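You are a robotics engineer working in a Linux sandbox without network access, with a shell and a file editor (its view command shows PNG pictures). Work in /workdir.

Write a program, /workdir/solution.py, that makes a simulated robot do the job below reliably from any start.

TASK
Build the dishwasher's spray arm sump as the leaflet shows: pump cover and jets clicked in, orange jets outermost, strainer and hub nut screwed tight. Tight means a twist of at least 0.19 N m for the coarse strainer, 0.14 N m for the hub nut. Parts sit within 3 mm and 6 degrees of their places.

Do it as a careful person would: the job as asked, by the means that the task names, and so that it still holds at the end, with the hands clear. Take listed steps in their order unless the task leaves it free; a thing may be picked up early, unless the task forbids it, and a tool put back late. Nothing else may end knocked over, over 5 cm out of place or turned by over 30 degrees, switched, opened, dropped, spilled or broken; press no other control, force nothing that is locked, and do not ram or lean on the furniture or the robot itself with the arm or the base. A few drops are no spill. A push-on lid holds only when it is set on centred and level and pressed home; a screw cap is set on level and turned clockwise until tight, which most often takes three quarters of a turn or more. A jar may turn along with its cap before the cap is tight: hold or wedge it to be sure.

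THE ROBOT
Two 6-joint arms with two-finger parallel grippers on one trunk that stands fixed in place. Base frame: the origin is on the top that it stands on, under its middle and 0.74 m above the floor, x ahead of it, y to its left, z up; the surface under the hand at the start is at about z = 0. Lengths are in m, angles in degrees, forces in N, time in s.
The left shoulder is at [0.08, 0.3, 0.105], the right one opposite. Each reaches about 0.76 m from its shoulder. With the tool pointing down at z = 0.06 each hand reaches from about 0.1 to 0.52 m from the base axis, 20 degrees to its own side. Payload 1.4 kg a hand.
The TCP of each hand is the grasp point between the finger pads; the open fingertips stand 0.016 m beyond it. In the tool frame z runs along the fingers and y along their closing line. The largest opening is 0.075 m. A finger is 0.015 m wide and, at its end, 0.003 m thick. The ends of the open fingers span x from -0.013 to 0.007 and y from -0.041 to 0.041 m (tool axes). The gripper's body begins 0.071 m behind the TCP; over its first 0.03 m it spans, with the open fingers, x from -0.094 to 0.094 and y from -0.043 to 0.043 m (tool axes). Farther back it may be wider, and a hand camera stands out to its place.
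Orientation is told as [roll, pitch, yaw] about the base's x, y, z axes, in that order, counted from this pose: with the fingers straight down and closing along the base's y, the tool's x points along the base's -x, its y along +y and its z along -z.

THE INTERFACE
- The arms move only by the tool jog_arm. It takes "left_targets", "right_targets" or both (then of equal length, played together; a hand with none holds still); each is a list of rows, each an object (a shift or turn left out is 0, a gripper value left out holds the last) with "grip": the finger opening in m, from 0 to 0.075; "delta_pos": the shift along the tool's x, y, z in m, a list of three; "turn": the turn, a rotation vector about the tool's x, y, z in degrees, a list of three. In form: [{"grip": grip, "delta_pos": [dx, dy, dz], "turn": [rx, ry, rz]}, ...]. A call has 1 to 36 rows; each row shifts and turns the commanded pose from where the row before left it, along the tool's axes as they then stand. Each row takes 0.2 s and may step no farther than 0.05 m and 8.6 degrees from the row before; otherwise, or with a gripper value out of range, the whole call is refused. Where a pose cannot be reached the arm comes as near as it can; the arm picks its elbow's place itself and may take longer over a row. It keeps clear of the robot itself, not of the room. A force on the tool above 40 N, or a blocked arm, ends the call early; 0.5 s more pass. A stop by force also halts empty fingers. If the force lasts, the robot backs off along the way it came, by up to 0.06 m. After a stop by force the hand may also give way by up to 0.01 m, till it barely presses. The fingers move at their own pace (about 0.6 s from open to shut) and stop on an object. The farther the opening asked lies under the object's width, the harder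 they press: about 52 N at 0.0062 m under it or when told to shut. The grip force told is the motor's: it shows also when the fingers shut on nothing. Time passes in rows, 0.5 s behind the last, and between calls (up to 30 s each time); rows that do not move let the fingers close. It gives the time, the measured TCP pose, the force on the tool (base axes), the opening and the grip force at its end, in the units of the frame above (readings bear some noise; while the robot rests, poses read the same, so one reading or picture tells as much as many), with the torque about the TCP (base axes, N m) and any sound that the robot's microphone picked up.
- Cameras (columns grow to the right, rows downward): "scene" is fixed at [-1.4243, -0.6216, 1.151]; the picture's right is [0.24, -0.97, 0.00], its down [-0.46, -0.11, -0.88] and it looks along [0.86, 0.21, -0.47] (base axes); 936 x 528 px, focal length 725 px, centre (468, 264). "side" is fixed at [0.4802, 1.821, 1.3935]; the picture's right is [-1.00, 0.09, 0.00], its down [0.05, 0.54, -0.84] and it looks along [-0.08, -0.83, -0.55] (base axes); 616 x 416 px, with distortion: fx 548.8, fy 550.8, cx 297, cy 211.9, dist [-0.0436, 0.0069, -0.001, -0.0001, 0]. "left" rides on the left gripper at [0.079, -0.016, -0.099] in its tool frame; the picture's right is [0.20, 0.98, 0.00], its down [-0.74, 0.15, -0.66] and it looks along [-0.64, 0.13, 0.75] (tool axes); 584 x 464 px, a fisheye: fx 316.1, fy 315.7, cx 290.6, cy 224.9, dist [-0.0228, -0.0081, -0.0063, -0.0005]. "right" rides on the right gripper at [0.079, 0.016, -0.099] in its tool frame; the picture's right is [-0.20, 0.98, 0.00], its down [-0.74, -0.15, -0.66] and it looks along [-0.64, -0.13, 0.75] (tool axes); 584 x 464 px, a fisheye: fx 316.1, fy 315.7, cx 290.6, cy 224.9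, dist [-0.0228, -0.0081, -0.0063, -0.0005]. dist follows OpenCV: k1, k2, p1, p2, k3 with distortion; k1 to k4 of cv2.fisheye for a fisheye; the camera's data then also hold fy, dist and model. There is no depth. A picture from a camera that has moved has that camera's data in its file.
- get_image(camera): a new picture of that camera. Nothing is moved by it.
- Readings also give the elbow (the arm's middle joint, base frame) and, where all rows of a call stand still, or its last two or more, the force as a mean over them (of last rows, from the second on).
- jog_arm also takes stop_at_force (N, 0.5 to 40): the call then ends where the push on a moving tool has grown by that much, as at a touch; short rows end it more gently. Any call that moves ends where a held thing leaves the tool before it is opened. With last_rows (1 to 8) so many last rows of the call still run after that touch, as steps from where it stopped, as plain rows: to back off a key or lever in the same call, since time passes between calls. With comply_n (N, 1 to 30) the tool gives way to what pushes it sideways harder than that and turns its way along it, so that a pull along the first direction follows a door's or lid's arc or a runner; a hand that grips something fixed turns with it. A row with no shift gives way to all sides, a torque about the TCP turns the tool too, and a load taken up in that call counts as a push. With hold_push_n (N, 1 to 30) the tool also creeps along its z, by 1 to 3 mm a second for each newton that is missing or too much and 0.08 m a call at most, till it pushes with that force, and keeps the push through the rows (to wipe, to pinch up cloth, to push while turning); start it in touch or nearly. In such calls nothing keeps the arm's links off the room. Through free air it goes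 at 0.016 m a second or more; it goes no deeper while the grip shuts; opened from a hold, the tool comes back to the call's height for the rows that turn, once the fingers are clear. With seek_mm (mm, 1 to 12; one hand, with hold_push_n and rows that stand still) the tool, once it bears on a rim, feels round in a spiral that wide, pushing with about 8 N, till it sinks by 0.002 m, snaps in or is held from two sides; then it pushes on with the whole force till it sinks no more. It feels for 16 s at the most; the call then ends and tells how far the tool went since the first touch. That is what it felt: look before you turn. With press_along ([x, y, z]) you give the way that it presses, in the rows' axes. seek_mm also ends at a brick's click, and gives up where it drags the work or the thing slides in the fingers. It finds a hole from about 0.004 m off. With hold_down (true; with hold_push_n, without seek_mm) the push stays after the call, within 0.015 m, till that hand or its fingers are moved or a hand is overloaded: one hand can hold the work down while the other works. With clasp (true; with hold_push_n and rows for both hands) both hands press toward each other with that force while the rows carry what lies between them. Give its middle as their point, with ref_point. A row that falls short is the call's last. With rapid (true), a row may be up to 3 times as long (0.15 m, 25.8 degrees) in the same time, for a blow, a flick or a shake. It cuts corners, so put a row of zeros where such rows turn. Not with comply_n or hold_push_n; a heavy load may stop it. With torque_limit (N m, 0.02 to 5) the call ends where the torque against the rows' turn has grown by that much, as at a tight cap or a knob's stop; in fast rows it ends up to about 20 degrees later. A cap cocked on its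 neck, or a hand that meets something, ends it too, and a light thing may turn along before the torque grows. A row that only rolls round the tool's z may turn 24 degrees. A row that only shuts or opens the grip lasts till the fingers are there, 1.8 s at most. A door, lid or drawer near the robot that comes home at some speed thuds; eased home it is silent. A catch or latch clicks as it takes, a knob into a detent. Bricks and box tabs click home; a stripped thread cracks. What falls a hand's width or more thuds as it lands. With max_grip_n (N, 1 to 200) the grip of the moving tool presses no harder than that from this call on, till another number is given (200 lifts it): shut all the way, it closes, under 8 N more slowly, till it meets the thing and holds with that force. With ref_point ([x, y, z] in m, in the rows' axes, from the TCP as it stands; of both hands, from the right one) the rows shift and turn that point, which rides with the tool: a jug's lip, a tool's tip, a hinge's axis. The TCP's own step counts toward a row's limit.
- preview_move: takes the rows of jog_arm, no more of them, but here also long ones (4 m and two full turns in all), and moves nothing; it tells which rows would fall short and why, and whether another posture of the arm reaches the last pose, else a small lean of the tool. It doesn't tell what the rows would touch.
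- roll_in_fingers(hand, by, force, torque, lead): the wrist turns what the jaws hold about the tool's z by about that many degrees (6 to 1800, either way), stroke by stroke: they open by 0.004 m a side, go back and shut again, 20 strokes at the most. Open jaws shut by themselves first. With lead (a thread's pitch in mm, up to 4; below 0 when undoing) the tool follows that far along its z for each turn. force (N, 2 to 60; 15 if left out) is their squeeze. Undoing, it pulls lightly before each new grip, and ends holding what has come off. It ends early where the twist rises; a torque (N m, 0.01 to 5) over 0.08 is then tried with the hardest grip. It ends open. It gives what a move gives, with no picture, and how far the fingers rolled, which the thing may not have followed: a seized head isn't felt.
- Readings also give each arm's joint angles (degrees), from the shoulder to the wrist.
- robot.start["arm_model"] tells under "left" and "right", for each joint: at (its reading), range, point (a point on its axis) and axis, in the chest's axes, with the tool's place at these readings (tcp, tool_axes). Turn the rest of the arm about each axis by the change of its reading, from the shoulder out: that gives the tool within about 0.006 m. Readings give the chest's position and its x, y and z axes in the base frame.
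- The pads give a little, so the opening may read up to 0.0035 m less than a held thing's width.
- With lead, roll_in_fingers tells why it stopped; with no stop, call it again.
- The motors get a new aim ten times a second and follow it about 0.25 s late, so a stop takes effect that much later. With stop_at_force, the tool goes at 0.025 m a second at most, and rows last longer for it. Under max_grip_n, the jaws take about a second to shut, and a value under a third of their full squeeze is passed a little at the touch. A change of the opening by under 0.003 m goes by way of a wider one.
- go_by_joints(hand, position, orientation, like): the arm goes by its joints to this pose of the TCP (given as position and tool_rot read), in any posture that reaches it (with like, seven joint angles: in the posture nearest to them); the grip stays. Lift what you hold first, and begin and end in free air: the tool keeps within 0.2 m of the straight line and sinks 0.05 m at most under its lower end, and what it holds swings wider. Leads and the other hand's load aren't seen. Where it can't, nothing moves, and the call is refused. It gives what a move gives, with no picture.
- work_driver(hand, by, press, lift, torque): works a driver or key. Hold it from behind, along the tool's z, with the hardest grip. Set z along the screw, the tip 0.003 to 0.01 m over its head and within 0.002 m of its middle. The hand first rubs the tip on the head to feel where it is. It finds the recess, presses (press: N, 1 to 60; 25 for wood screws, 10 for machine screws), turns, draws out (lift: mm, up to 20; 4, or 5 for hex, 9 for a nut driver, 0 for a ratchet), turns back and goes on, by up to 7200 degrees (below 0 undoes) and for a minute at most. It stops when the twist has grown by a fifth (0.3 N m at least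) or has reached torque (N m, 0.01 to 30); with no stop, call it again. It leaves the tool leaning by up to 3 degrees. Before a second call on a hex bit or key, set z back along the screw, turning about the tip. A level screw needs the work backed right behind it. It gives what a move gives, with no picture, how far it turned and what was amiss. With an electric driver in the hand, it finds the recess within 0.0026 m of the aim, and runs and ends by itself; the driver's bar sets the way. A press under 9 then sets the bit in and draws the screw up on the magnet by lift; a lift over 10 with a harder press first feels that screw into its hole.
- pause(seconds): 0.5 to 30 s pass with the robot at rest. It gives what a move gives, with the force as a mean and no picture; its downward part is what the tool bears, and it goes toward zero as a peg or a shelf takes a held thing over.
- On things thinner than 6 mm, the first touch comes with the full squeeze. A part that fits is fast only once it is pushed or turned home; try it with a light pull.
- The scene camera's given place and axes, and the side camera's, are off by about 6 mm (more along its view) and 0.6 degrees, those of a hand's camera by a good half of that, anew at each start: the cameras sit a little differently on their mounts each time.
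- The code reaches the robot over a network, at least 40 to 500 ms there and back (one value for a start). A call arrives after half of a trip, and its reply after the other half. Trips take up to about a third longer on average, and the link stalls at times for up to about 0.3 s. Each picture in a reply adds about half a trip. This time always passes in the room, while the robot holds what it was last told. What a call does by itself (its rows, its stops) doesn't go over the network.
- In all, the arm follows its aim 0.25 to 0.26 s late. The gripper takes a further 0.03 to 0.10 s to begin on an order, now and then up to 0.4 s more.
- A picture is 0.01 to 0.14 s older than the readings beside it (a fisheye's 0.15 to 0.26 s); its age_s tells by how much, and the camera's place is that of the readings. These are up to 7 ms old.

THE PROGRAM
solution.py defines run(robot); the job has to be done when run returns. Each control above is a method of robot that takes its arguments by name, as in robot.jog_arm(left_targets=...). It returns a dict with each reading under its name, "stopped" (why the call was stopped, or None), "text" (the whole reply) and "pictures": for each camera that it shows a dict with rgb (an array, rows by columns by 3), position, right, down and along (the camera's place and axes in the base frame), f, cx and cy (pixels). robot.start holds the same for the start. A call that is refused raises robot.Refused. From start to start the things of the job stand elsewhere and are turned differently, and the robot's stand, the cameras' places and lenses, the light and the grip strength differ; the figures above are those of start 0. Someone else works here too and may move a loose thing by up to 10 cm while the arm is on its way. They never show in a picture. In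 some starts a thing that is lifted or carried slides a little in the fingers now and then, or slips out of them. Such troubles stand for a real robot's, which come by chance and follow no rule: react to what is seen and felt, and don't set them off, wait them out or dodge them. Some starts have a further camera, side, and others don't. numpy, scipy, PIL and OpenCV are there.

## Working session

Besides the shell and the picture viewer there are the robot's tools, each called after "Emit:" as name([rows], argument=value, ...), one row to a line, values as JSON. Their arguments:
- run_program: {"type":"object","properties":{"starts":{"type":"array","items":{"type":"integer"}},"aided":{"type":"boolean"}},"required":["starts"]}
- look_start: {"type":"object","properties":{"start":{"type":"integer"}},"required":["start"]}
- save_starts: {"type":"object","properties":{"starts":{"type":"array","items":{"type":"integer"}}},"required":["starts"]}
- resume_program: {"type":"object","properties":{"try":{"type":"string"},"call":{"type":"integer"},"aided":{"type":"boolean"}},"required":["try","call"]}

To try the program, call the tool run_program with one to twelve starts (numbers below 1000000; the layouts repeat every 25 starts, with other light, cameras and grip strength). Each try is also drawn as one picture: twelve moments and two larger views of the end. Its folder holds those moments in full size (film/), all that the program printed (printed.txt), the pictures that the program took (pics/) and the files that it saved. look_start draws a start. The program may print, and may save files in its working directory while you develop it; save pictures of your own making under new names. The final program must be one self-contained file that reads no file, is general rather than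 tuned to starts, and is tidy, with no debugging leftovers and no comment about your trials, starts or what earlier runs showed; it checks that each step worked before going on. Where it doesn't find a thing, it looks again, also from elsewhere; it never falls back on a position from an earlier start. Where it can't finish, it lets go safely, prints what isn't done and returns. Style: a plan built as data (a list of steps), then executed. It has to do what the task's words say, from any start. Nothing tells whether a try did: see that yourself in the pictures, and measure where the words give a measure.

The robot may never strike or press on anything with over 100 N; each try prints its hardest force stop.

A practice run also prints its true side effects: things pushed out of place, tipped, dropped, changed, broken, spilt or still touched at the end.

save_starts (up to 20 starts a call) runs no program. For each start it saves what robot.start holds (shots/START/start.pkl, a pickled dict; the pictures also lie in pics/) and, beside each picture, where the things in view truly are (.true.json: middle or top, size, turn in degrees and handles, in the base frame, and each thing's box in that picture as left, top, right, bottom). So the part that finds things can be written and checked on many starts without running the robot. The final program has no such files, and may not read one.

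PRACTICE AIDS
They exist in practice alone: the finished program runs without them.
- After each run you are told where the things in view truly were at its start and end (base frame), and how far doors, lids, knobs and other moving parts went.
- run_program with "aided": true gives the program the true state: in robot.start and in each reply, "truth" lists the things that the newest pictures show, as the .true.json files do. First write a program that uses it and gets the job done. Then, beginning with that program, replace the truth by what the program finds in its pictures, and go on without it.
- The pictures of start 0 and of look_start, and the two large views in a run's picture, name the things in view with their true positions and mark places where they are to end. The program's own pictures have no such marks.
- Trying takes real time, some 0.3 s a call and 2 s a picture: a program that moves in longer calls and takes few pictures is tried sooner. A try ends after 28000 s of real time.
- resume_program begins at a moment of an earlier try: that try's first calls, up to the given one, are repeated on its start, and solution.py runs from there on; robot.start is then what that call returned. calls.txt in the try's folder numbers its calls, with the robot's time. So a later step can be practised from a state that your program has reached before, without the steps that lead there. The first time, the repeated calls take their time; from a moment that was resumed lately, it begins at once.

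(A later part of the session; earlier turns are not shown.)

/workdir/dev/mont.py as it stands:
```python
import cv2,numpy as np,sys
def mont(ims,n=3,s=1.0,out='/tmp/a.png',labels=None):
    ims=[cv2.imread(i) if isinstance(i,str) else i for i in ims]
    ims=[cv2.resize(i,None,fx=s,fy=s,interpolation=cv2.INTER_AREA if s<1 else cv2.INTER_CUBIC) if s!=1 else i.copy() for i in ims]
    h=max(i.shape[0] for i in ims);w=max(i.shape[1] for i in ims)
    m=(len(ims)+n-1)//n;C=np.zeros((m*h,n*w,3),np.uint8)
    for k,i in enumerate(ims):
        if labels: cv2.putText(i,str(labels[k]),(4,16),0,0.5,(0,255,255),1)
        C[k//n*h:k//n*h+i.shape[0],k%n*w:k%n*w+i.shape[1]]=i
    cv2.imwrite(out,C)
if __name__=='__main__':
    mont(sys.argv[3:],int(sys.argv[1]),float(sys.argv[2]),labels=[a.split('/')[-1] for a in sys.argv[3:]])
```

Emit:
run_program(starts=[50,52,55,56,57], aided=true)

```text
start 50: the program ran to its end; ended at 316 s after 216 calls; force stops 0; side effects: none; picture: runs/012_start50/film.png
truly, at the start (base frame, m): pump impeller middle [0.449, -0.573, 0.012], turned -71.0 degrees; check valve middle [0.323, -0.5, 0.035], turned -90.0 degrees; steel screen middle [0.373, 0.195, 0.039], turned 0.0 degrees; fine filter middle [0.481, -0.36, 0.049], turned -90.0 degrees; thrust washer middle [0.263, -0.498, 0.028], turned -90.0 degrees; new spray arm middle [0.178, -0.159, 0.008], turned 92.0 degrees; pump cover middle [0.391, -0.345, 0.032], turned -90.0 degrees; coarse strainer middle [0.452, -0.438, 0.049], turned 76.0 degrees; hub nut middle [0.282, -0.263, 0.029], turned 88.0 degrees; drive jet middle [0.265, -0.403, 0.033], turned -90.0 degrees; wash jet middle [0.323, -0.355, 0.033], turned -90.0 degrees; wash jet middle [0.323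, -0.451, 0.033], turned -90.0 degrees; wash jet middle [0.265, -0.355, 0.033], turned -90.0 degrees; wash jet middle [0.265, -0.451, 0.033], turned -90.0 degrees; drive jet middle [0.323, -0.403, 0.033], turned -90.0 degrees; steel brush cup middle [0.253, -0.61, 0.043], turned 0.0 degrees
truly, at the end (base frame, m): steel screen middle [0.432, -0.159, 0.081], turned -89.0 degrees; fine filter middle [0.421, -0.086, 0.057], turned 0.0 degrees; thrust washer middle [0.263, -0.498, 0.028], turned -90.0 degrees; new spray arm middle [0.178, -0.159, 0.008], turned 92.0 degrees; coarse strainer middle [0.42, -0.086, 0.083], turned 60.0 degrees; drive jet middle [0.265, -0.403, 0.033], turned -90.0 degrees; wash jet middle [0.323, -0.355, 0.033], turned -90.0 degrees; wash jet middle [0.323, -0.451, 0.033], turned -90.0 degrees; wash jet middle [0.265, -0.355, 0.033], turned -90.0 degrees; wash jet middle [0.265, -0.451, 0.033], turned -90.0 degrees; drive jet middle [0.323, -0.403, 0.033], turned -90.0 degrees; dishwasher sump middle [0.43, -0.16, 0.083], turned -90.0 degrees; sump board middle [0.373, -0.14, 0.017], turned -90.0 degrees; spray arm sump leaflet middle [0.639, -0.076, 0.133], turned -90.0 degrees; dish towel middle [0.511, 0.315, 0.021], its own corners [[0.379, 0.371, 0.003], [0.47, 0.332, 0.001], [0.645, 0.288, 0.002], [0.507, 0.222, 0.0]], 23% lying open
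trouble coarse strainer the coarse strainer is not where it was

start 52: the program ran to its end; ended at 235 s after 141 calls; force stops 0; side effects: none; picture: runs/012_start52/film.png
truly, at the start (base frame, m): pump impeller middle [0.414, -0.58, 0.012], turned 160.0 degrees; check valve middle [0.323, -0.5, 0.035], turned -90.0 degrees; steel screen middle [0.373, 0.195, 0.039], turned 0.0 degrees; fine filter middle [0.481, -0.36, 0.049], turned -90.0 degrees; thrust washer middle [0.263, -0.498, 0.028], turned -90.0 degrees; new spray arm middle [0.179, -0.204, 0.008], turned 81.0 degrees; pump cover middle [0.404, -0.507, 0.032], turned -101.0 degrees; coarse strainer middle [0.401, -0.424, 0.049], turned -111.0 degrees; hub nut middle [0.204, -0.529, 0.011], turned 79.0 degrees; drive jet middle [0.265, -0.403, 0.033], turned -90.0 degrees; wash jet middle [0.323, -0.355, 0.033], turned -90.0 degrees; wash jet middle [0.323, -0.451, 0.033], turned -90.0 degrees; wash jet middle [0.265, -0.355, 0.033], turned -90.0 degrees; wash jet middle [0.265, -0.451, 0.033], turned -90.0 degrees; drive jet middle [0.323, -0.403, 0.033], turned -90.0 degrees; steel brush cup middle [0.253, -0.61, 0.043], turned 0.0 degrees
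truly, at the end (base frame, m): steel screen middle [0.373, 0.195, 0.039], turned 0.0 degrees; fine filter middle [0.481, -0.36, 0.049], turned -90.0 degrees; thrust washer middle [0.263, -0.498, 0.028], turned -90.0 degrees; new spray arm middle [0.179, -0.204, 0.008], turned 81.0 degrees; coarse strainer middle [0.401, -0.424, 0.049], turned -111.0 degrees; hub nut middle [0.204, -0.529, 0.011], turned 79.0 degrees; drive jet middle [0.265, -0.403, 0.033], turned -90.0 degrees; wash jet middle [0.323, -0.355, 0.033], turned -90.0 degrees; wash jet middle [0.323, -0.451, 0.033], turned -90.0 degrees; wash jet middle [0.265, -0.355, 0.033], turned -90.0 degrees; wash jet middle [0.265, -0.451, 0.033], turned -90.0 degrees; drive jet middle [0.323, -0.403, 0.033], turned -90.0 degrees; dish towel middle [0.511, 0.316, 0.022], its own corners [[0.38, 0.371, 0.003], [0.47, 0.332, 0.001], [0.645, 0.288, 0.002], [0.508, 0.222, 0.0]], 23% lying open; sump board middle [0.373, -0.14, 0.017], turned -90.0 degrees; dishwasher sump middle [0.431, -0.16, 0.083], turned -90.0 degrees; spray arm sump leaflet middle [0.641, -0.111, 0.133], turned -90.0 degrees
trouble steel screen the fingers do not get round the steel screen

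start 55: the program ran to its end; ended at 31 s after 16 calls; force stops 0; side effects: thrust washer is still touched; picture: runs/012_start55/film.png
truly, at the start (base frame, m): pump impeller middle [0.464, -0.564, 0.012], turned -113.0 degrees; check valve middle [0.323, -0.5, 0.035], turned -90.0 degrees; steel screen middle [0.373, 0.195, 0.039], turned 0.0 degrees; fine filter middle [0.481, -0.36, 0.049], turned -90.0 degrees; thrust washer middle [0.263, -0.498, 0.028], turned -90.0 degrees; new spray arm middle [0.292, -0.158, 0.026], turned 86.0 degrees; pump cover middle [0.194, -0.16, 0.014], turned 83.0 degrees; coarse strainer middle [0.436, -0.464, 0.049], turned -24.0 degrees; hub nut middle [0.176, -0.467, 0.011], turned 16.0 degrees; drive jet middle [0.265, -0.403, 0.033], turned -90.0 degrees; wash jet middle [0.323, -0.355, 0.033], turned -90.0 degrees; wash jet middle [0.323, -0.451, 0.033], turned -90.0 degrees; wash jet middle [0.265, -0.355, 0.033], turned -90.0 degrees; wash jet middle [0.265, -0.451, 0.033], turned -90.0 degrees; drive jet middle [0.323, -0.403, 0.033], turned -90.0 degrees; steel brush cup middle [0.253, -0.61, 0.043], turned 0.0 degrees
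truly, at the end (base frame, m): pump impeller middle [0.464, -0.564, 0.012], turned -113.0 degrees; check valve middle [0.323, -0.5, 0.035], turned -90.0 degrees; steel screen middle [0.373, 0.195, 0.039], turned 0.0 degrees; fine filter middle [0.481, -0.36, 0.049], turned -90.0 degrees; thrust washer middle [0.262, -0.496, 0.041], turned -89.0 degrees; new spray arm middle [0.292, -0.158, 0.026], turned 86.0 degrees; pump cover middle [0.194, -0.16, 0.014], turned 83.0 degrees; coarse strainer middle [0.436, -0.464, 0.049], turned -24.0 degrees; drive jet middle [0.265, -0.403, 0.033], turned -90.0 degrees; wash jet middle [0.323, -0.355, 0.033], turned -90.0 degrees; wash jet middle [0.323, -0.451, 0.033], turned -90.0 degrees; wash jet middle [0.265, -0.355, 0.033], turned -90.0 degrees; wash jet middle [0.265, -0.451, 0.033], turned -90.0 degrees; drive jet middle [0.323, -0.403, 0.033], turned -90.0 degrees; steel brush cup middle [0.253, -0.61, 0.043], turned 0.0 degrees; small soap bottle middle [0.338, -0.615, 0.059], turned -90.0 degrees
trouble thrust washer the thrust washer cannot be set in as it is held

start 56: the program ran to its end; ended at 30 s after 19 calls; force stops 0; side effects: thrust washer is still touched; picture: runs/012_start56/film.png
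truly, at the start (base frame, m): pump impeller middle [0.293, -0.183, 0.03], turned -91.0 degrees; check valve middle [0.323, -0.5, 0.035], turned -90.0 degrees; steel screen middle [0.373, 0.195, 0.039], turned 0.0 degrees; fine filter middle [0.481, -0.36, 0.049], turned -90.0 degrees; thrust washer middle [0.263, -0.498, 0.028], turned -90.0 degrees; new spray arm middle [0.185, -0.247, 0.008], turned -87.0 degrees; pump cover middle [0.3, -0.272, 0.032], turned -103.0 degrees; coarse strainer middle [0.472, -0.498, 0.049], turned -36.0 degrees; hub nut middle [0.178, -0.535, 0.011], turned 27.0 degrees; drive jet middle [0.265, -0.403, 0.033], turned -90.0 degrees; wash jet middle [0.323, -0.355, 0.033], turned -90.0 degrees; wash jet middle [0.323, -0.451, 0.033], turned -90.0 degrees; wash jet middle [0.265, -0.355, 0.033], turned -90.0 degrees; wash jet middle [0.265, -0.451, 0.033], turned -90.0 degrees; drive jet middle [0.323, -0.403, 0.033], turned -90.0 degrees; steel brush cup middle [0.253, -0.61, 0.043], turned 0.0 degrees
truly, at the end (base frame, m): pump impeller middle [0.293, -0.183, 0.03], turned -91.0 degrees; check valve middle [0.323, -0.5, 0.035], turned -90.0 degrees; steel screen middle [0.373, 0.195, 0.039], turned 0.0 degrees; fine filter middle [0.481, -0.36, 0.049], turned -90.0 degrees; thrust washer middle [0.261, -0.494, 0.04], turned -90.0 degrees; new spray arm middle [0.185, -0.247, 0.008], turned -87.0 degrees; pump cover middle [0.3, -0.272, 0.032], turned -103.0 degrees; coarse strainer middle [0.472, -0.498, 0.049], turned -36.0 degrees; hub nut middle [0.178, -0.535, 0.011], turned 27.0 degrees; drive jet middle [0.265, -0.403, 0.033], turned -90.0 degrees; wash jet middle [0.323, -0.355, 0.033], turned -90.0 degrees; wash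 jet middle [0.323, -0.451, 0.033], turned -90.0 degrees; wash jet middle [0.265, -0.355, 0.033], turned -90.0 degrees; wash jet middle [0.265, -0.451, 0.033], turned -90.0 degrees; drive jet middle [0.323, -0.403, 0.033], turned -90.0 degrees; steel brush cup middle [0.253, -0.61, 0.043], turned 0.0 degrees
trouble thrust washer the thrust washer cannot be set in as it is held

start 57: the program ran to its end; ended at 28 s after 18 calls; force stops 0; side effects: thrust washer is still touched; picture: runs/012_start57/film.png
truly, at the start (base frame, m): pump impeller middle [0.404, -0.334, 0.03], turned 122.0 degrees; check valve middle [0.323, -0.5, 0.035], turned -90.0 degrees; steel screen middle [0.373, 0.195, 0.039], turned 0.0 degrees; fine filter middle [0.481, -0.36, 0.049], turned -90.0 degrees; thrust washer middle [0.263, -0.498, 0.028], turned -90.0 degrees; new spray arm middle [0.241, -0.166, 0.026], turned -94.0 degrees; pump cover middle [0.441, -0.578, 0.014], turned 7.0 degrees; coarse strainer middle [0.478, -0.46, 0.049], turned -90.0 degrees; hub nut middle [0.205, -0.38, 0.011], turned 154.0 degrees; drive jet middle [0.265, -0.403, 0.033], turned -90.0 degrees; wash jet middle [0.323, -0.355, 0.033], turned -90.0 degrees; wash jet middle [0.323, -0.451, 0.033], turned -90.0 degrees; wash jet middle [0.265, -0.355, 0.033], turned -90.0 degrees; wash jet middle [0.265, -0.451, 0.033], turned -90.0 degrees; drive jet middle [0.323, -0.403, 0.033], turned -90.0 degrees; steel brush cup middle [0.253, -0.61, 0.043], turned 0.0 degrees
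truly, at the end (base frame, m): pump impeller middle [0.404, -0.334, 0.03], turned 122.0 degrees; check valve middle [0.323, -0.5, 0.035], turned -90.0 degrees; steel screen middle [0.373, 0.195, 0.039], turned 0.0 degrees; fine filter middle [0.481, -0.36, 0.049], turned -90.0 degrees; thrust washer middle [0.261, -0.495, 0.041], turned -90.0 degrees; new spray arm middle [0.241, -0.166, 0.026], turned -94.0 degrees; pump cover middle [0.441, -0.578, 0.014], turned 7.0 degrees; coarse strainer middle [0.478, -0.46, 0.049], turned -90.0 degrees; hub nut middle [0.205, -0.38, 0.011], turned 154.0 degrees; drive jet middle [0.265, -0.403, 0.033], turned -90.0 degrees; wash jet middle [0.323, -0.355, 0.033], turned -90.0 degrees; wash jet middle [0.323, -0.451, 0.033], turned -90.0 degrees; wash jet middle [0.265, -0.355, 0.033], turned -90.0 degrees; wash jet middle [0.265, -0.451, 0.033], turned -90.0 degrees; drive jet middle [0.323, -0.403, 0.033], turned -90.0 degrees; steel brush cup middle [0.253, -0.61, 0.043], turned 0.0 degrees
trouble thrust washer the thrust washer cannot be set in as it is held
```

```bash
cd /workdir; cut -c1-210 runs/012_start55/dev.txt | tail -32; echo; awk '/===== insert steel/,0' runs/012_start52/dev.txt | cut -c1-210
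```

```text
mount True
    c1 l t4 [208.3 400.5 168.4] w75.0 g0 F [1.5 0.7 2.2] T[-0.09 0.05 0.03] lag [1.1 -0.5 0.9 -0.9 0.3 -1.0]  
    c2 r t10 [332.0 -456.4 240.6] w75.1 g0 F [0.4 -4.4 3.4] T[-0.01 0.12 0.05] lag [0.4 -0.9 0.6 -0.7 1.0 -1.2]  
  look 3 0.74 712 moved [-0.7 11.4 -7.1] [-1.2 2.9 3.9] resid [0.1 0.1 0.0] 
    c4 r t13 [372.7 -262.4 246.5] w75.1 g0 F [-2.4 1.4 -1.1] T[-0.04 0.08 0.04] lag [0.1 1.1 -0.4 -0.9 0.7 -0.3]  
  look 5 0.78 1158 moved [3.4 -2.7 0.9] [-0.4 -0.5 0.0] resid [0.0 -0.0 -0.0] 
===== insert thrust washer
  option 32.20 94 6 49.28 47.92
grasp thrust washer width 32.20 tool z [33.0 8.9 -94.0] joints [-65.2 -0.6 117.3 59.7 19.7 -100.4]
    c6 r t18 [251.0 -502.7 128.3] w46.0 g0 F [0.6 -3.2 1.7] T[0.07 -0.04 0.08] lag [-0.2 -1.1 0.8 -0.5 -0.8 -0.8]  
  look 7 0.77 451 moved [1.5 2.5 -2.0] [0.5 0.0 0.2] resid [0.1 0.0 -0.1] 
  sight thrust washer 0.99 69 by [0.1 0.0 -0.3] [-0.1 -0.1 0.0] at [263.1 -498.0 27.7] TRUE [263.0 -498.0 28.0] tilt 0 yaw -90.0 err [0.0 0.0 0.0]
    c8 r t21 [251.9 -499.9 55.6] w46.0 g0 F [-1.2 -1.1 2.0] T[0.09 -0.06 0.10] lag [0.4 -0.1 1.2 -1.6 -0.9 -1.3]  
  look 9 0.80 247 moved [0.3 -1.2 -0.1] [0.2 0.1 -0.1] resid [0.1 -0.1 -0.1] 
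  sight thrust washer 0.91 65 by [0.2 0.0 -0.7] [-0.0 0.0 -0.0] at [263.2 -497.9 27.0] TRUE [263.0 -498.0 28.0] tilt 0 yaw -90.0 err [0.1 0.0 -0.3]
    c10 r t23 [258.1 -500.1 43.4] w46.0 g0 F [-1.9 -0.7 2.2] T[0.07 0.00 0.05] lag [0.4 1.4 0.8 -0.6 -0.6 -1.0]  
  look 11 0.83 219 moved [0.4 -0.4 0.2] [0.0 -0.0 0.0] resid [0.1 -0.1 -0.0] 
  sight thrust washer 0.88 63 by [-0.0 -0.0 -0.0] [-0.0 0.1 -0.0] at [263.2 -498.0 27.0] TRUE [263.0 -498.0 28.0] tilt 0 yaw -90.0 err [0.2 0.1 -1.0]
  miss [-0.0 0.5 -3.8 0.6 0.3 -0.0] way [1.0 1.0 1.0 -1.0 -1.0 -1.0] fr [4.5 10.0 9.0 9.0 7.0 10.0]
    c12 r t25 [258.8 -500.1 40.8] w46.0 g0 F [-1.2 0.6 1.5] T[0.00 -0.04 0.05] lag [0.3 1.2 0.8 -0.8 -0.6 -1.2]  
  miss [0.1 1.1 -1.4 -0.0 -0.1 0.4] way [1.0 1.0 1.0 -1.0 -1.0 -1.0] fr [4.5 10.0 9.0 9.0 7.0 10.0]
    c13 r t27 [259.3 -499.1 39.0] w46.0 g0 F [-1.3 0.2 1.4] T[0.08 -0.04 0.07] lag [0.4 0.7 0.8 -0.8 -0.9 -0.7]  
  miss [-0.3 -0.0 0.4 -0.2 -0.6 0.3] way [1.0 1.0 1.0 -1.0 -1.0 -1.0] fr [4.5 10.0 9.0 9.0 7.0 10.0]
    c14 r t29 [259.3 -498.9 38.6] w30.4 g16 F [-1.4 0.1 2.0] T[0.03 0.02 0.01] lag [0.3 0.7 0.8 -0.8 -0.5 -0.6] {'max_grip_n': 20} 
    c15 r t30 [259.6 -499.6 52.5] w30.4 g16 F [-0.5 -0.5 -3.0] T[-0.06 -0.09 0.03] lag [0.3 -1.0 -0.8 1.0 -0.5 -0.6]  
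  hold 0.69 53 0.71 53 centre [-0.6 -0.1 11.8] turn [0.0 -0.9 0.0]
  look 16 0.54 23 moved [0.0 0.0 0.0] [0.0 0.0 0.0] resid [-0.7 0.5 -0.0] TRUE [262.0 -497.0 41.0] tilt 1 yaw -89.0 err [0.6 0.0 -0.6]
TROUBLE the thrust washer cannot be set in as it is held

===== insert steel screen
  option 50.00 2 2 55.83 55.83
grasp steel screen width 50.00 tool z [0.0 57.4 -81.9] joints [50.8 52.2 35.3 64.0 21.3 33.8]
    c131 r t219 [385.0 137.0 143.4] w64.1 g0 F [-0.5 -0.3 1.2] T[-0.10 0.05 -0.11] lag [0.2 2.1 -0.5 -0.4 0.9 0.5]  
  look 132 0.48 22 moved [0.0 0.0 0.0] [0.0 0.0 0.0] resid [1.5 -2.5 -4.0] 
  sight steel screen 0.86 264 by [-0.5 5.3 2.5] [0.7 -0.1 0.1] at [372.5 200.3 41.5] TRUE [373.0 195.0 39.0] tilt 0 yaw 0.0 err [0.0 0.0 0.0]
    c133 r t223 [388.6 153.9 70.6] w64.1 g0 F [0.9 0.5 3.1] T[-0.08 0.00 0.03] lag [0.4 0.6 1.7 -1.1 0.8 -0.9]  
  look 134 0.68 28 moved [0.0 0.0 0.0] [0.0 0.0 0.0] resid [-4.2 0.4 -0.3] 
  sight steel screen 0.84 254 by [-1.0 0.4 0.8] [-0.2 -0.1 0.1] at [371.5 200.7 42.3] TRUE [373.0 195.0 39.0] tilt 0 yaw 0.0 err [-0.5 5.3 2.5]
    c135 r t226 [383.5 162.9 58.8] w64.1 g0 F [-3.4 -6.1 0.4] T[-0.03 0.05 0.10] lag [0.2 1.3 -0.9 -0.6 -0.7 -0.7]  
  look 136 0.66 25 moved [0.0 0.0 0.0] [0.0 0.0 0.0] resid [-0.9 0.8 1.0] 
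  sight steel screen 0.82 241 by [-0.3 -0.2 -0.3] [-0.0 0.0 0.0] at [371.2 200.5 42.0] TRUE [373.0 195.0 39.0] tilt 0 yaw 0.0 err [-1.5 5.7 3.3]
  miss [2.2 1.0 -4.9 -0.4 -0.2 0.0] way [1.0 1.0 -1.0 -1.0 -1.0 -1.0] fr [2.6 9.3 8.0 7.3 6.5 7.4]
    c137 r t228 [384.1 165.6 52.0] w64.1 g0 F [-4.5 -7.0 -1.3] T[-0.02 0.06 0.06] lag [0.2 0.1 -0.1 -1.4 -1.0 -0.7]  
  miss [0.6 -1.2 1.9 -0.1 -0.3 -0.1] way [1.0 1.0 -1.0 -1.0 -1.0 -1.0] fr [2.6 9.3 8.0 7.3 6.5 7.4]
    c138 r t230 [386.6 166.2 53.6] w64.1 g0 F [-3.8 -6.7 -1.8] T[0.07 0.02 0.09] lag [0.2 1.1 -1.4 1.7 -0.4 -0.6]  
  miss [-2.2 -1.9 0.2 -0.3 0.4 0.2] way [1.0 1.0 -1.0 1.0 -1.0 -1.0] fr [2.6 9.3 8.0 8.6 6.5 7.4]
    c139 r t232 [386.7 166.2 54.2] w64.1 g0 F [-5.2 -6.0 -1.9] T[0.06 -0.05 0.08] lag [0.3 0.9 -0.9 1.4 -0.6 -0.6]  
  miss [-2.2 -1.8 -0.4 -0.3 0.4 0.2] way [1.0 1.0 -1.0 1.0 -1.0 -1.0] fr [2.6 9.3 8.0 8.6 6.5 7.4]
    c140 r t233 [384.7 163.9 56.4] w64.1 g0 F [-6.1 -8.0 -2.5] T[0.09 -0.02 0.09] lag [0.0 0.9 -0.1 -0.1 -0.5 -1.0]  
  miss [-0.2 0.6 -2.5 0.3 -0.2 0.7] way [1.0 1.0 -1.0 1.0 -1.0 -1.0] fr [2.6 9.3 8.0 8.6 6.5 7.4]
    c141 r t235 [383.1 164.7 57.2] w64.1 g0 F [-8.2 -9.5 -2.6] T[0.07 0.03 -0.03] lag [0.2 1.1 0.3 0.4 -0.5 0.9]  
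TROUBLE the fingers do not get round the steel screen
```

```bash
cd /workdir; awk '/===== screw/,0' runs/012_start50/dev.txt | cut -c1-190 | grep -v "^    c.*lag \[[^]]*\]  $" | tail -62
```

```text
===== screw coarse strainer
  option 11.20 11 7 54.03 54.64
  option 40.80 12 10 57.28 57.25
grasp coarse strainer width 40.80 tool z [33.2 -8.3 -94.0] joints [-19.7 22.3 73.4 64.3 1.9 5.3]
  look 177 0.71 83 moved [-1.1 -1.4 0.3] [0.1 0.1 -0.3] resid [0.2 -0.2 0.1] 
  sight coarse strainer 0.71 101 by [0.8 -0.3 -0.7] [0.3 1.5 0.2] at [452.8 -438.3 48.3] TRUE [452.0 -438.0 49.0] tilt 0 yaw 76.0 err [0.0 0.0 0.0]
  look 179 0.64 48 moved [0.5 0.6 0.7] [0.0 -0.1 0.1] resid [0.1 -0.0 0.0] 
  sight coarse strainer 0.67 91 by [0.1 -0.2 0.0] [-0.7 -0.7 -0.2] at [452.8 -438.5 48.3] TRUE [452.0 -438.0 49.0] tilt 0 yaw 76.0 err [0.8 -0.3 -0.7]
  look 181 0.62 29 moved [0.0 0.0 0.0] [0.0 0.0 0.0] resid [0.4 0.1 0.4] 
  sight coarse strainer 0.66 82 by [-0.9 0.3 -0.2] [0.0 0.4 0.2] at [452.0 -438.2 48.1] TRUE [452.0 -438.0 49.0] tilt 0 yaw 76.0 err [0.8 -0.5 -0.7]
  miss [-0.6 1.1 -4.9 0.2 0.7 0.1] way [1.0 1.0 1.0 -1.0 -1.0 -1.0] fr [3.3 12.0 7.4 7.3 6.1 5.6]
  miss [0.3 -0.1 0.1 0.1 0.4 0.0] way [1.0 1.0 1.0 -1.0 -1.0 -1.0] fr [3.3 12.0 7.4 7.3 6.1 5.6]
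    c183 r t269 [449.0 -436.8 82.0] w40.9 g35 F [0.3 -0.7 2.9] T[0.05 0.10 0.03] lag [0.4 1.0 0.7 -0.6 -0.6 -0.6] {'max_grip_n': 40} 
  hold 0.62 73 0.63 73 centre [0.2 0.0 11.1] turn [0.2 -0.3 0.0]
  look 185 0.62 33 moved [0.0 -0.2 -0.7] [-0.0 0.1 -0.0] resid [0.3 -0.0 -0.1] TRUE [449.0 -437.0 56.0] tilt 1 yaw 76.0 err [0.5 -0.2 -0.2]
seat 61.75 joints [29.3 24.4 63.7 74.5 10.2 29.2]
  hold 0.54 63 0.61 70 centre [0.5 0.0 11.2] turn [-0.0 -0.2 0.3]
  look 187 0.57 241 moved [-0.6 -1.9 0.7] [0.3 0.2 0.1] resid [0.0 -0.4 -0.2] TRUE [417.0 -86.0 143.0] tilt 1 yaw 150.0 err [-0.7 -1.2 0.2]
  sight fine filter 0.79 95 by [0.5 0.2 0.9] [0.4 -0.2 0.0] at [421.5 -85.3 57.5] TRUE [421.0 -86.0 57.0] tilt 0 yaw 0.0 err [-0.1 0.5 -0.4]
  seat off [-5.6 -2.0 64.7] [-0.4 0.9 0.3]
  hold 0.55 65 0.52 64 centre [0.4 0.1 11.0] turn [-0.6 2.4 0.4]
  look 189 0.54 221 moved [0.9 0.6 -0.7] [0.1 -0.0 0.1] resid [0.2 -0.0 -0.3] TRUE [423.0 -83.0 124.0] tilt 1 yaw 150.0 err [-1.0 -1.3 0.4]
  sight fine filter 0.79 87 by [-0.4 -0.4 0.5] [0.1 0.1 0.0] at [421.1 -85.7 58.0] TRUE [421.0 -86.0 57.0] tilt 0 yaw 0.0 err [0.5 0.7 0.5]
  seat off [-0.2 0.5 45.5] [-2.2 2.3 0.4]
  miss [0.2 -0.5 1.5 2.2 -2.3 -0.4] way [-1.0 -1.0 1.0 -1.0 -1.0 -1.0] fr [3.0 13.3 7.4 7.3 5.9 5.5]
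  miss [2.1 -0.3 -4.0 0.3 0.1 1.1] way [-1.0 -1.0 1.0 -1.0 -1.0 -1.0] fr [3.0 13.3 7.4 7.3 5.9 5.5]
  miss [-1.5 -0.0 -0.1 -0.0 0.4 1.7] way [-1.0 -1.0 1.0 -1.0 -1.0 -1.0] fr [3.0 13.3 7.4 7.3 5.9 5.5]
  miss [-0.2 -0.3 0.0 -0.2 -0.1 3.6] way [-1.0 -1.0 1.0 -1.0 -1.0 -1.0] fr [3.0 13.3 7.4 7.3 5.9 5.5]
  hold 0.52 61 0.46 57 centre [0.5 0.1 11.1] turn [-0.3 1.3 0.3]
  look 193 0.64 262 moved [0.3 0.3 -1.3] [-0.5 -0.1 0.2] resid [-0.1 0.3 0.1] TRUE [422.0 -86.0 126.0] tilt 4 yaw 146.0 err [-0.8 0.2 -1.1]
  sight fine filter 0.83 93 by [-0.3 -0.2 -0.6] [0.0 -0.0 -0.0] at [420.8 -85.9 57.3] TRUE [421.0 -86.0 57.0] tilt 0 yaw 0.0 err [0.1 0.3 1.0]
  seat off [1.0 0.5 46.5] [0.5 -0.8 -3.5]
  miss [-1.0 -0.5 -0.5 -0.5 0.8 3.5] way [-1.0 -1.0 1.0 -1.0 -1.0 -1.0] fr [3.0 13.3 7.4 7.3 5.9 5.5]
  miss [0.5 0.1 2.1 -0.4 0.5 3.5] way [-1.0 -1.0 1.0 -1.0 -1.0 -1.0] fr [3.0 13.3 7.4 7.3 5.9 5.5]
  miss [0.5 0.1 2.1 -0.4 0.5 3.5] way [-1.0 -1.0 1.0 -1.0 -1.0 -1.0] fr [3.0 13.3 7.4 7.3 5.9 5.5]
  miss [0.8 -0.0 0.1 -0.6 0.6 4.0] way [-1.0 -1.0 1.0 -1.0 -1.0 -1.0] fr [3.0 13.3 7.4 7.3 5.9 5.5]
  miss [0.8 -0.0 -3.4 -0.6 0.6 4.0] way [-1.0 -1.0 1.0 -1.0 -1.0 -1.0] fr [3.0 13.3 7.4 7.3 5.9 5.5]
  miss [-0.1 -0.6 -1.7 -0.7 0.8 4.0] way [-1.0 -1.0 1.0 -1.0 -1.0 1.0] fr [3.0 13.3 7.4 7.3 5.9 4.7]
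  miss [-0.0 -0.3 0.0 -0.7 0.8 4.0] way [-1.0 -1.0 1.0 -1.0 -1.0 1.0] fr [3.0 13.3 7.4 7.3 5.9 4.7]
  probe 34 got 36.55
  down 5.46
  SLID
  hold 0.85 61 0.85 61 centre [1.0 0.1 10.7] turn [0.0 0.0 0.0]
  look 203 0.56 232 moved [-1.2 -0.6 -0.4] [-0.5 0.0 0.2] resid [-0.1 0.1 0.1] TRUE [421.0 -86.0 85.0] tilt 3 yaw 150.0 err [0.1 1.9 -0.6]
  sight fine filter 0.52 18 by [-0.8 0.8 -0.1] [-0.0 -0.0 -0.0] at [420.0 -85.1 57.3] TRUE [421.0 -85.0 57.0] tilt 0 yaw -2.0 err [-0.2 -0.9 0.3]
  seat off [3.5 4.0 6.3] [5.6 -4.3 -0.5]
   TW cmd -15 got -14.22 Tz 0.05 z 54.16
   TW cmd -30 got -29.35 Tz 0.04 z 55.04
   TW cmd -45 got -44.35 Tz 0.05 z 55.22
   TW cmd -60 got -59.35 Tz 0.07 z 54.62
   TW cmd -75 got -74.39 Tz 0.09 z 54.74
   TW cmd -90 got -89.30 Tz 0.05 z 54.82
  hold 0.80 56 0.84 61 centre [1.0 0.1 10.9] turn [0.0 -0.1 -0.1]
  look 210 0.60 347 moved [0.5 -1.2 -0.9] [-0.2 0.1 -0.0] resid [0.1 -0.0 0.0] TRUE [421.0 -86.0 85.0] tilt 4 yaw 60.0 err [1.4 -1.1 -1.2]
    c212 r t309 [416.7 -83.4 118.2] w55.0 g0 F [0.5 0.5 -0.2] T[-0.01 0.01 -0.02] lag [0.0 0.2 -0.1 0.1 0.1 -0.0] {'max_grip_n': 200} 
  look 214 0.66 584 moved [-0.2 0.6 0.2] [0.1 -0.0 0.0] resid [-0.0 0.0 -0.0] 
  sight coarse strainer 0.65 71 by [-0.1 -0.5 -0.2] [0.2 0.2 -0.9] at [422.2 -87.5 83.7] TRUE [420.0 -86.0 83.0] tilt 0 yaw 60.0 err [2.4 -1.1 0.8]
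grasp coarse strainer width 11.20 tool z [41.1 47.7 -77.7] joints [28.2 6.0 92.3 44.6 13.1 29.5]
  look 216 0.58 254 moved [0.9 -0.5 -0.4] [-0.3 -0.2 -0.1] resid [-0.0 0.1 0.1] 
  sight coarse strainer 0.43 48 by [-1.8 -0.5 -0.6] [1.4 0.9 -1.6] at [420.4 -88.1 83.0] TRUE [420.0 -86.0 83.0] tilt 0 yaw 60.0 err [2.2 -1.5 0.7]
TROUBLE the coarse strainer is not where it was
```

```bash
cd /workdir; dev/py vw.py 012_start50 181 189 193 203 214 216 z
```

```text
(no output)
```

View /tmp/a.png

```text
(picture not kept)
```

```bash
cd /workdir; awk '/===== screw/{exit}1' runs/012_start50/dev.txt | grep -E "=====|miss|seat off|probe|sought|down|SEAT|SEEN|snap|SLID|look.*TRUE" | sed -e 's/ way .*//' -e 's/moved.*TRUE/TRUE/' | cut -c1-100 | paste -sd' ' | sed -e 's/=====/\n=====/g' -e 's/  */ /g' | cut -c1-2600
```

```text
===== insert check valve miss [-1.2 0.8 -4.2 0.5 0.4 -0.0] miss [-0.4 0.7 0.1 0.2 -0.3 0.3] look 15 0.71 153 TRUE [322.0 -500.0 44.0] tilt 1 yaw -90.0 err [0.0 0.6 0.9] look 17 0.82 427 TRUE [393.0 -167.0 83.0] tilt 1 yaw 135.0 err [-0.6 0.6 0.9] seat off [1.0 -3.6 39.2] [0.8 0.8 -0.6] look 19 0.75 358 TRUE [394.0 -165.0 68.0] tilt 1 yaw 135.0 err [-0.0 1.4 0.4] seat off [2.8 -1.1 23.6] [-0.4 -0.2 -0.4] miss [-2.8 1.1 -3.6 0.4 0.2 0.4] miss [-1.1 1.1 0.1 0.5 -0.0 0.4] miss [0.1 0.7 0.4 0.7 0.2 -0.9] look 22 0.76 353 TRUE [391.0 -164.0 64.0] tilt 1 yaw 137.0 err [0.1 0.8 0.5] seat off [-0.0 -0.7 19.7] [-0.4 -0.3 1.1] miss [0.0 0.7 -0.7 0.4 0.3 -1.1] miss [0.0 0.7 -4.2 0.4 0.3 -1.1] miss [-0.4 0.6 -2.2 0.4 0.0 0.3] miss [-0.2 0.3 0.3 0.4 0.1 0.5] probe 7 got 6.99 down 0.46 look 29 0.75 285 TRUE [392.0 -163.0 45.0] tilt 1 yaw 137.0 err [-0.3 1.0 0.7] seat off [0.6 0.4 0.9] [-0.8 -0.6 1.0] SEATED [0.4 0.2 -0.4] 
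===== insert impeller miss [-0.7 0.1 -4.6 -0.2 0.1 -0.1] miss [0.1 -0.7 -0.7 -0.3 -0.1 -0.1] look 43 0.98 29 TRUE [448.0 -572.0 26.0] tilt 0 yaw -71.0 err [1.4 -0.1 -1.6] look 45 0.74 275 TRUE [435.0 -229.0 68.0] tilt 2 yaw -90.0 err [-1.3 0.9 0.6] seat off [-3.0 -0.2 30.6] [-0.3 2.2 0.2] look 47 0.75 276 TRUE [439.0 -228.0 62.0] tilt 1 yaw -90.0 err [-0.5 0.7 -0.0] seat off [2.4 0.8 24.0] [0.3 -0.2 -0.0] miss [-2.4 -0.8 -4.0 -0.3 0.2 0.0] miss [-1.8 0.0 -1.9 -0.1 0.5 1.6] miss [0.4 0.5 0.9 -0.0 0.2 2.4] look 50 0.73 262 TRUE [436.0 -229.0 57.0] tilt 1 yaw -92.0 err [0.3 0.8 0.4] seat off [0.1 -0.2 19.4] [-0.0 -0.2 -2.3] miss [-0.1 0.2 -0.4 0.0 0.2 2.3] miss [-0.1 0.2 -2.9 0.0 0.2 2.3] miss [-0.4 -0.1 -1.1 0.0 0.3 5.1] probe 8 got 9.24 down 6.27 look 56 0.74 251 TRUE [437.0 -228.0 45.0] tilt 1 yaw -91.0 err [-0.0 1.0 0.4] seat off [0.9 1.1 7.4] [0.4 -0.5 -1.1] look 58 0.75 279 TRUE [438.0 -229.0 62.0] tilt 1 yaw -91.0 err [0.4 1.6 0.5] seat off [2.3 0.7 24.5] [0.5 -0.6 -0.4] miss [-2.3 -0.7 -4.5 -0.5 0.6 0.4] miss [-0.9 -0.2 -4.0 -0.4 0.3 -1.1] miss [-0.7 0.1 -3.9 -0.3 0.2 -1.7] miss [-0.2 0.2 -2.5 -0.3 -0.0 -1.7] miss [0.2 0.1 0.7 -0.2 -0.5 -1.6] look 63 0.74 260 TRUE [436.0 -229.0 58.0] tilt 1 yaw -89.0 err [0.2 0.8 -0.1] seat off [-0.1 -0.2 19.9] [0.2 0.6 1.7] miss [0.1 0.2 -3.4 -0.2 -0.6 -1.7] miss [0.0 0.5 -0.4 -0.1 -0.9 -0.9] miss [0.3 0.3 1.2 -0.1 -1.3 -0.6] miss [0.0 0.2 1.3 -0.1 -1.2 -0.2] miss [-0.1 0.2 1.4 -0.1 -1.2 -0.0] probe 8 got 7.13 down -0.01 look 73 0.72 220 TRUE [436.0 -229.0 38.0] tilt 0 yaw -91.0 err [0.2 0.9 0.0] seat off [-0.1 -0.2 0.0] [-0.4 0.5 1.2] SEATED [0.1 0.3 1.3] 
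===== click pump cover miss [-3.0 -0.8 -8.3 -0.1 0.9 -0.3] miss [0.3 0.8 -0.4 -0.3 0.7 0.2] look 87 0.63 163 TRUE [388.0 -346.0 41.0] tilt 1 yaw -90.0 err [0.5 -0.5 -1.4] look 89 0.82 242 TRUE [436.0 -228.0 89.0] tilt 1 yaw -149.0 err [-1.0 0.4 -0.5] seat off [-1.4 0.5 45.7] [0.5 0.6 0.0] look 91 0.78 166 TRUE [438.0 -228.0 65.0] tilt 0 yaw -150.0 err [-0.2 -0.1 -0.7] seat off [1.7 -0.0 21.5] [0.2 -0.4 -0.1] miss [-1.7 0.0 -5.5 -0.2 0.4 0.1] miss [1.1 0.6 2.1 -0.1 -0.5 -1.1] miss [0.4 1.4 2.4 0.1 -0.4 -0.1] miss [-0.3 0.5 2.7 0.2 -0.5 0.8] miss [-0.3 0.3 2.0 0.1 -0.4 0.4] look 97 0.77 139 TRUE [436.0 -228.0 57.0] tilt 1 yaw -149.0 err [-0.4 -0.2 -0.9] seat off [-0.7 -0.2 13.3] [-0.2 0.5 0.7] miss [0.7 0.2 1.7 0.2 -0.5 -0.7] miss [0.9 0.2 1.6 0.2 -0.5 -0.5] miss [-0.3 0.1 -0.7 0.2 -0.0 0.1] miss [-0.3 0.1 -5.7 0.2 -0.0 0.1] miss [-0.2 0.1 0.8 0.2 0.2 0.3] probe 1.50 got 1.77 down -0.11 c103 r t151 [434.9 -228.1 49.6] w53.7 g35 F [4.9 -0.8 16.2] T[0.09 0.48 0.10] lag [0.3 3.8 3.9 0 look 105 0.76 105 TRUE [436.0 -228.0 43.0] tilt 0 yaw -151.0 err [0.1 -0.3 -1.5] seat off [-0.0 -0.3 -1.3] [-0.0 -0.5 -2.1] SEATED [-0.3 -0.3 -1.5] 
===== insert steel screen miss [3.0 2.4 -8.1 -0.5 0.1 -0.2] miss [0.5 -0.6 -2.6 -0.4 0.1 -0.2] miss [-5.6 -4.9 -5.0 -1.5 1.6 0.4] miss [-3.7 -3.5 -2.9 -0.3 1.8 1.0] miss [0.6 0.8 -0.5 1.0 0.7 1.9] look 122 0.63 7 TRUE [368.0 191.0 47.0] tilt 2 yaw 0.0 err [-3.7 2.8 2.8] look 124 0.73 323 TRUE [426.0 -159.0 171.0] tilt 2 yaw -89.0 err [1.0 0.6 -0.9] seat off [-4.4 1.1 89.4] [-1.0 2.3 0.2] look 126 0.68 283 TRUE [430.0 -160.0 136.0] tilt 0 yaw -90.0 err [-0.6 -0.0 -0.6] seat off [-1.6 -0.4 54.7] [-0.4 0.5 -0.4] miss [1.6 0.4 -2.7 0.4 -0.5 0.4] miss [-0.4 -0.6 0.4 0.3 -0.1 0.2] SLID look 128 0.68 288 TRUE [432.0 -160.0 133.0] tilt 0 yaw -90.0 err [0.8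 0.5 -0.8] seat off [1.8 0.2 51.4] [-0.2 0.2 0.0] miss [-1.8 -0.2 -0.4 0.2 -0.2 -0.0] miss [-0.3 0.3 -1.0 0.1 -0.1 -0.1] look 131 0.67 239 TRUE [430.0 -161.0 113.0] tilt 0 yaw -90.0 err [0.6 0.6 -1.5] seat off [-0.3 -0.8 30.7] [-0.1 0.0 0.2] miss [0.3 0.8 -4.7 0.1 -0.0 -0.2] miss [-0.2 0.1 0.8 -0.2 0.2 0.1] look 133 0.72 220 TRUE [430.0 -160.0 107.0] tilt 1 yaw -90.0 err [0.8 0.0 -1.2] seat off [-0.1 -0.2 25.0] [0.2 -0.2 -0.1] miss [0.1 0.2 -0.0 -0.2 0.2 0.1] miss [-0.4 0.0 -8.1 -0.2 0.4 -0.1] miss [-0.3 -0.0 -1.4 0.2 -0.4 -0.1] probe 0.50 got 1.85 down -0.27 look 139 0.61 155 TRUE [432.0 -159.0 82.0] tilt 1 yaw -90.0 err [0.3 0.5 -1.3] seat off [1.5 1.2 -0.0] [-0.0 -0.2 0.3] SEATED [1.4 1.0 -0.7] 
===== insert fine filter miss [-1.8 -3.1 -3.3 0.0 -0.2 -0.3] miss [0.5 0.8 1.3 -0.0 -0.5 0.1] miss [0.3 0.9 1.5 -0.0 -0.4 0.3] miss [-0.5 0.6 1.5 -0.1 -0.2 1.3] miss [-0.4 0.5 1.7 -0.2 -0.4 -0.0] look 157 0.71 39 TRUE [479.0 -359.0 61.0] tilt 1 yaw -90.0 err [1.5 -0.7 -1.1] look 159 0.66 206 TRUE [422.0 -87.0 131.0] tilt 1 yaw 0.0 err [1.0 0.4 -1.1] seat off [1.0 -1.7 73.5] [-0.3 0.5 -0.0] look 161 0.69 198 TRUE [419.0 -89.0 105.0] tilt 2 yaw 0.0 err [0.1 0.5 -0.9] seat off [-3.7 -4.1 47.7] [-1.2 1.8 -0.1] miss [3.7 4.1 6.3 1.2 -1.8 0.1] miss [1.1 1.0 0.3 0.2 -0.7 1.3] miss [0.7 0.2 0.3 0.1 -0.5 1.5] look 164 0.69 198 TRUE [421.0 -86.0 111.0] tilt 1 yaw -2.0 err [0.6 1.0 -1.0] seat off [-0.3 0.1 53.7] [-0.0 0.4 -1.5] miss [0.3 -0.1 -0.7 0.0 -0.4 1.5] miss [0.3 -0.1 -5.2 0.0 -0.4 1.5] miss [-1.0 -0.8 -1.1 -0.1 -0.1 1.4] miss [-0.6 -0.6 0.7 -0.1 -0.2 1.2] probe 40 got 42.32 down 0.46 look 171 0.56 154 TRUE [421.0 -86.0 58.0] tilt 0 yaw 0.0 err [0.2 0.4 -2.0] seat off [-0.2 -0.6 -0.2] [-0.2 -0.1 -0.0] SEATED [-0.5 -0.5 0.4]
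```

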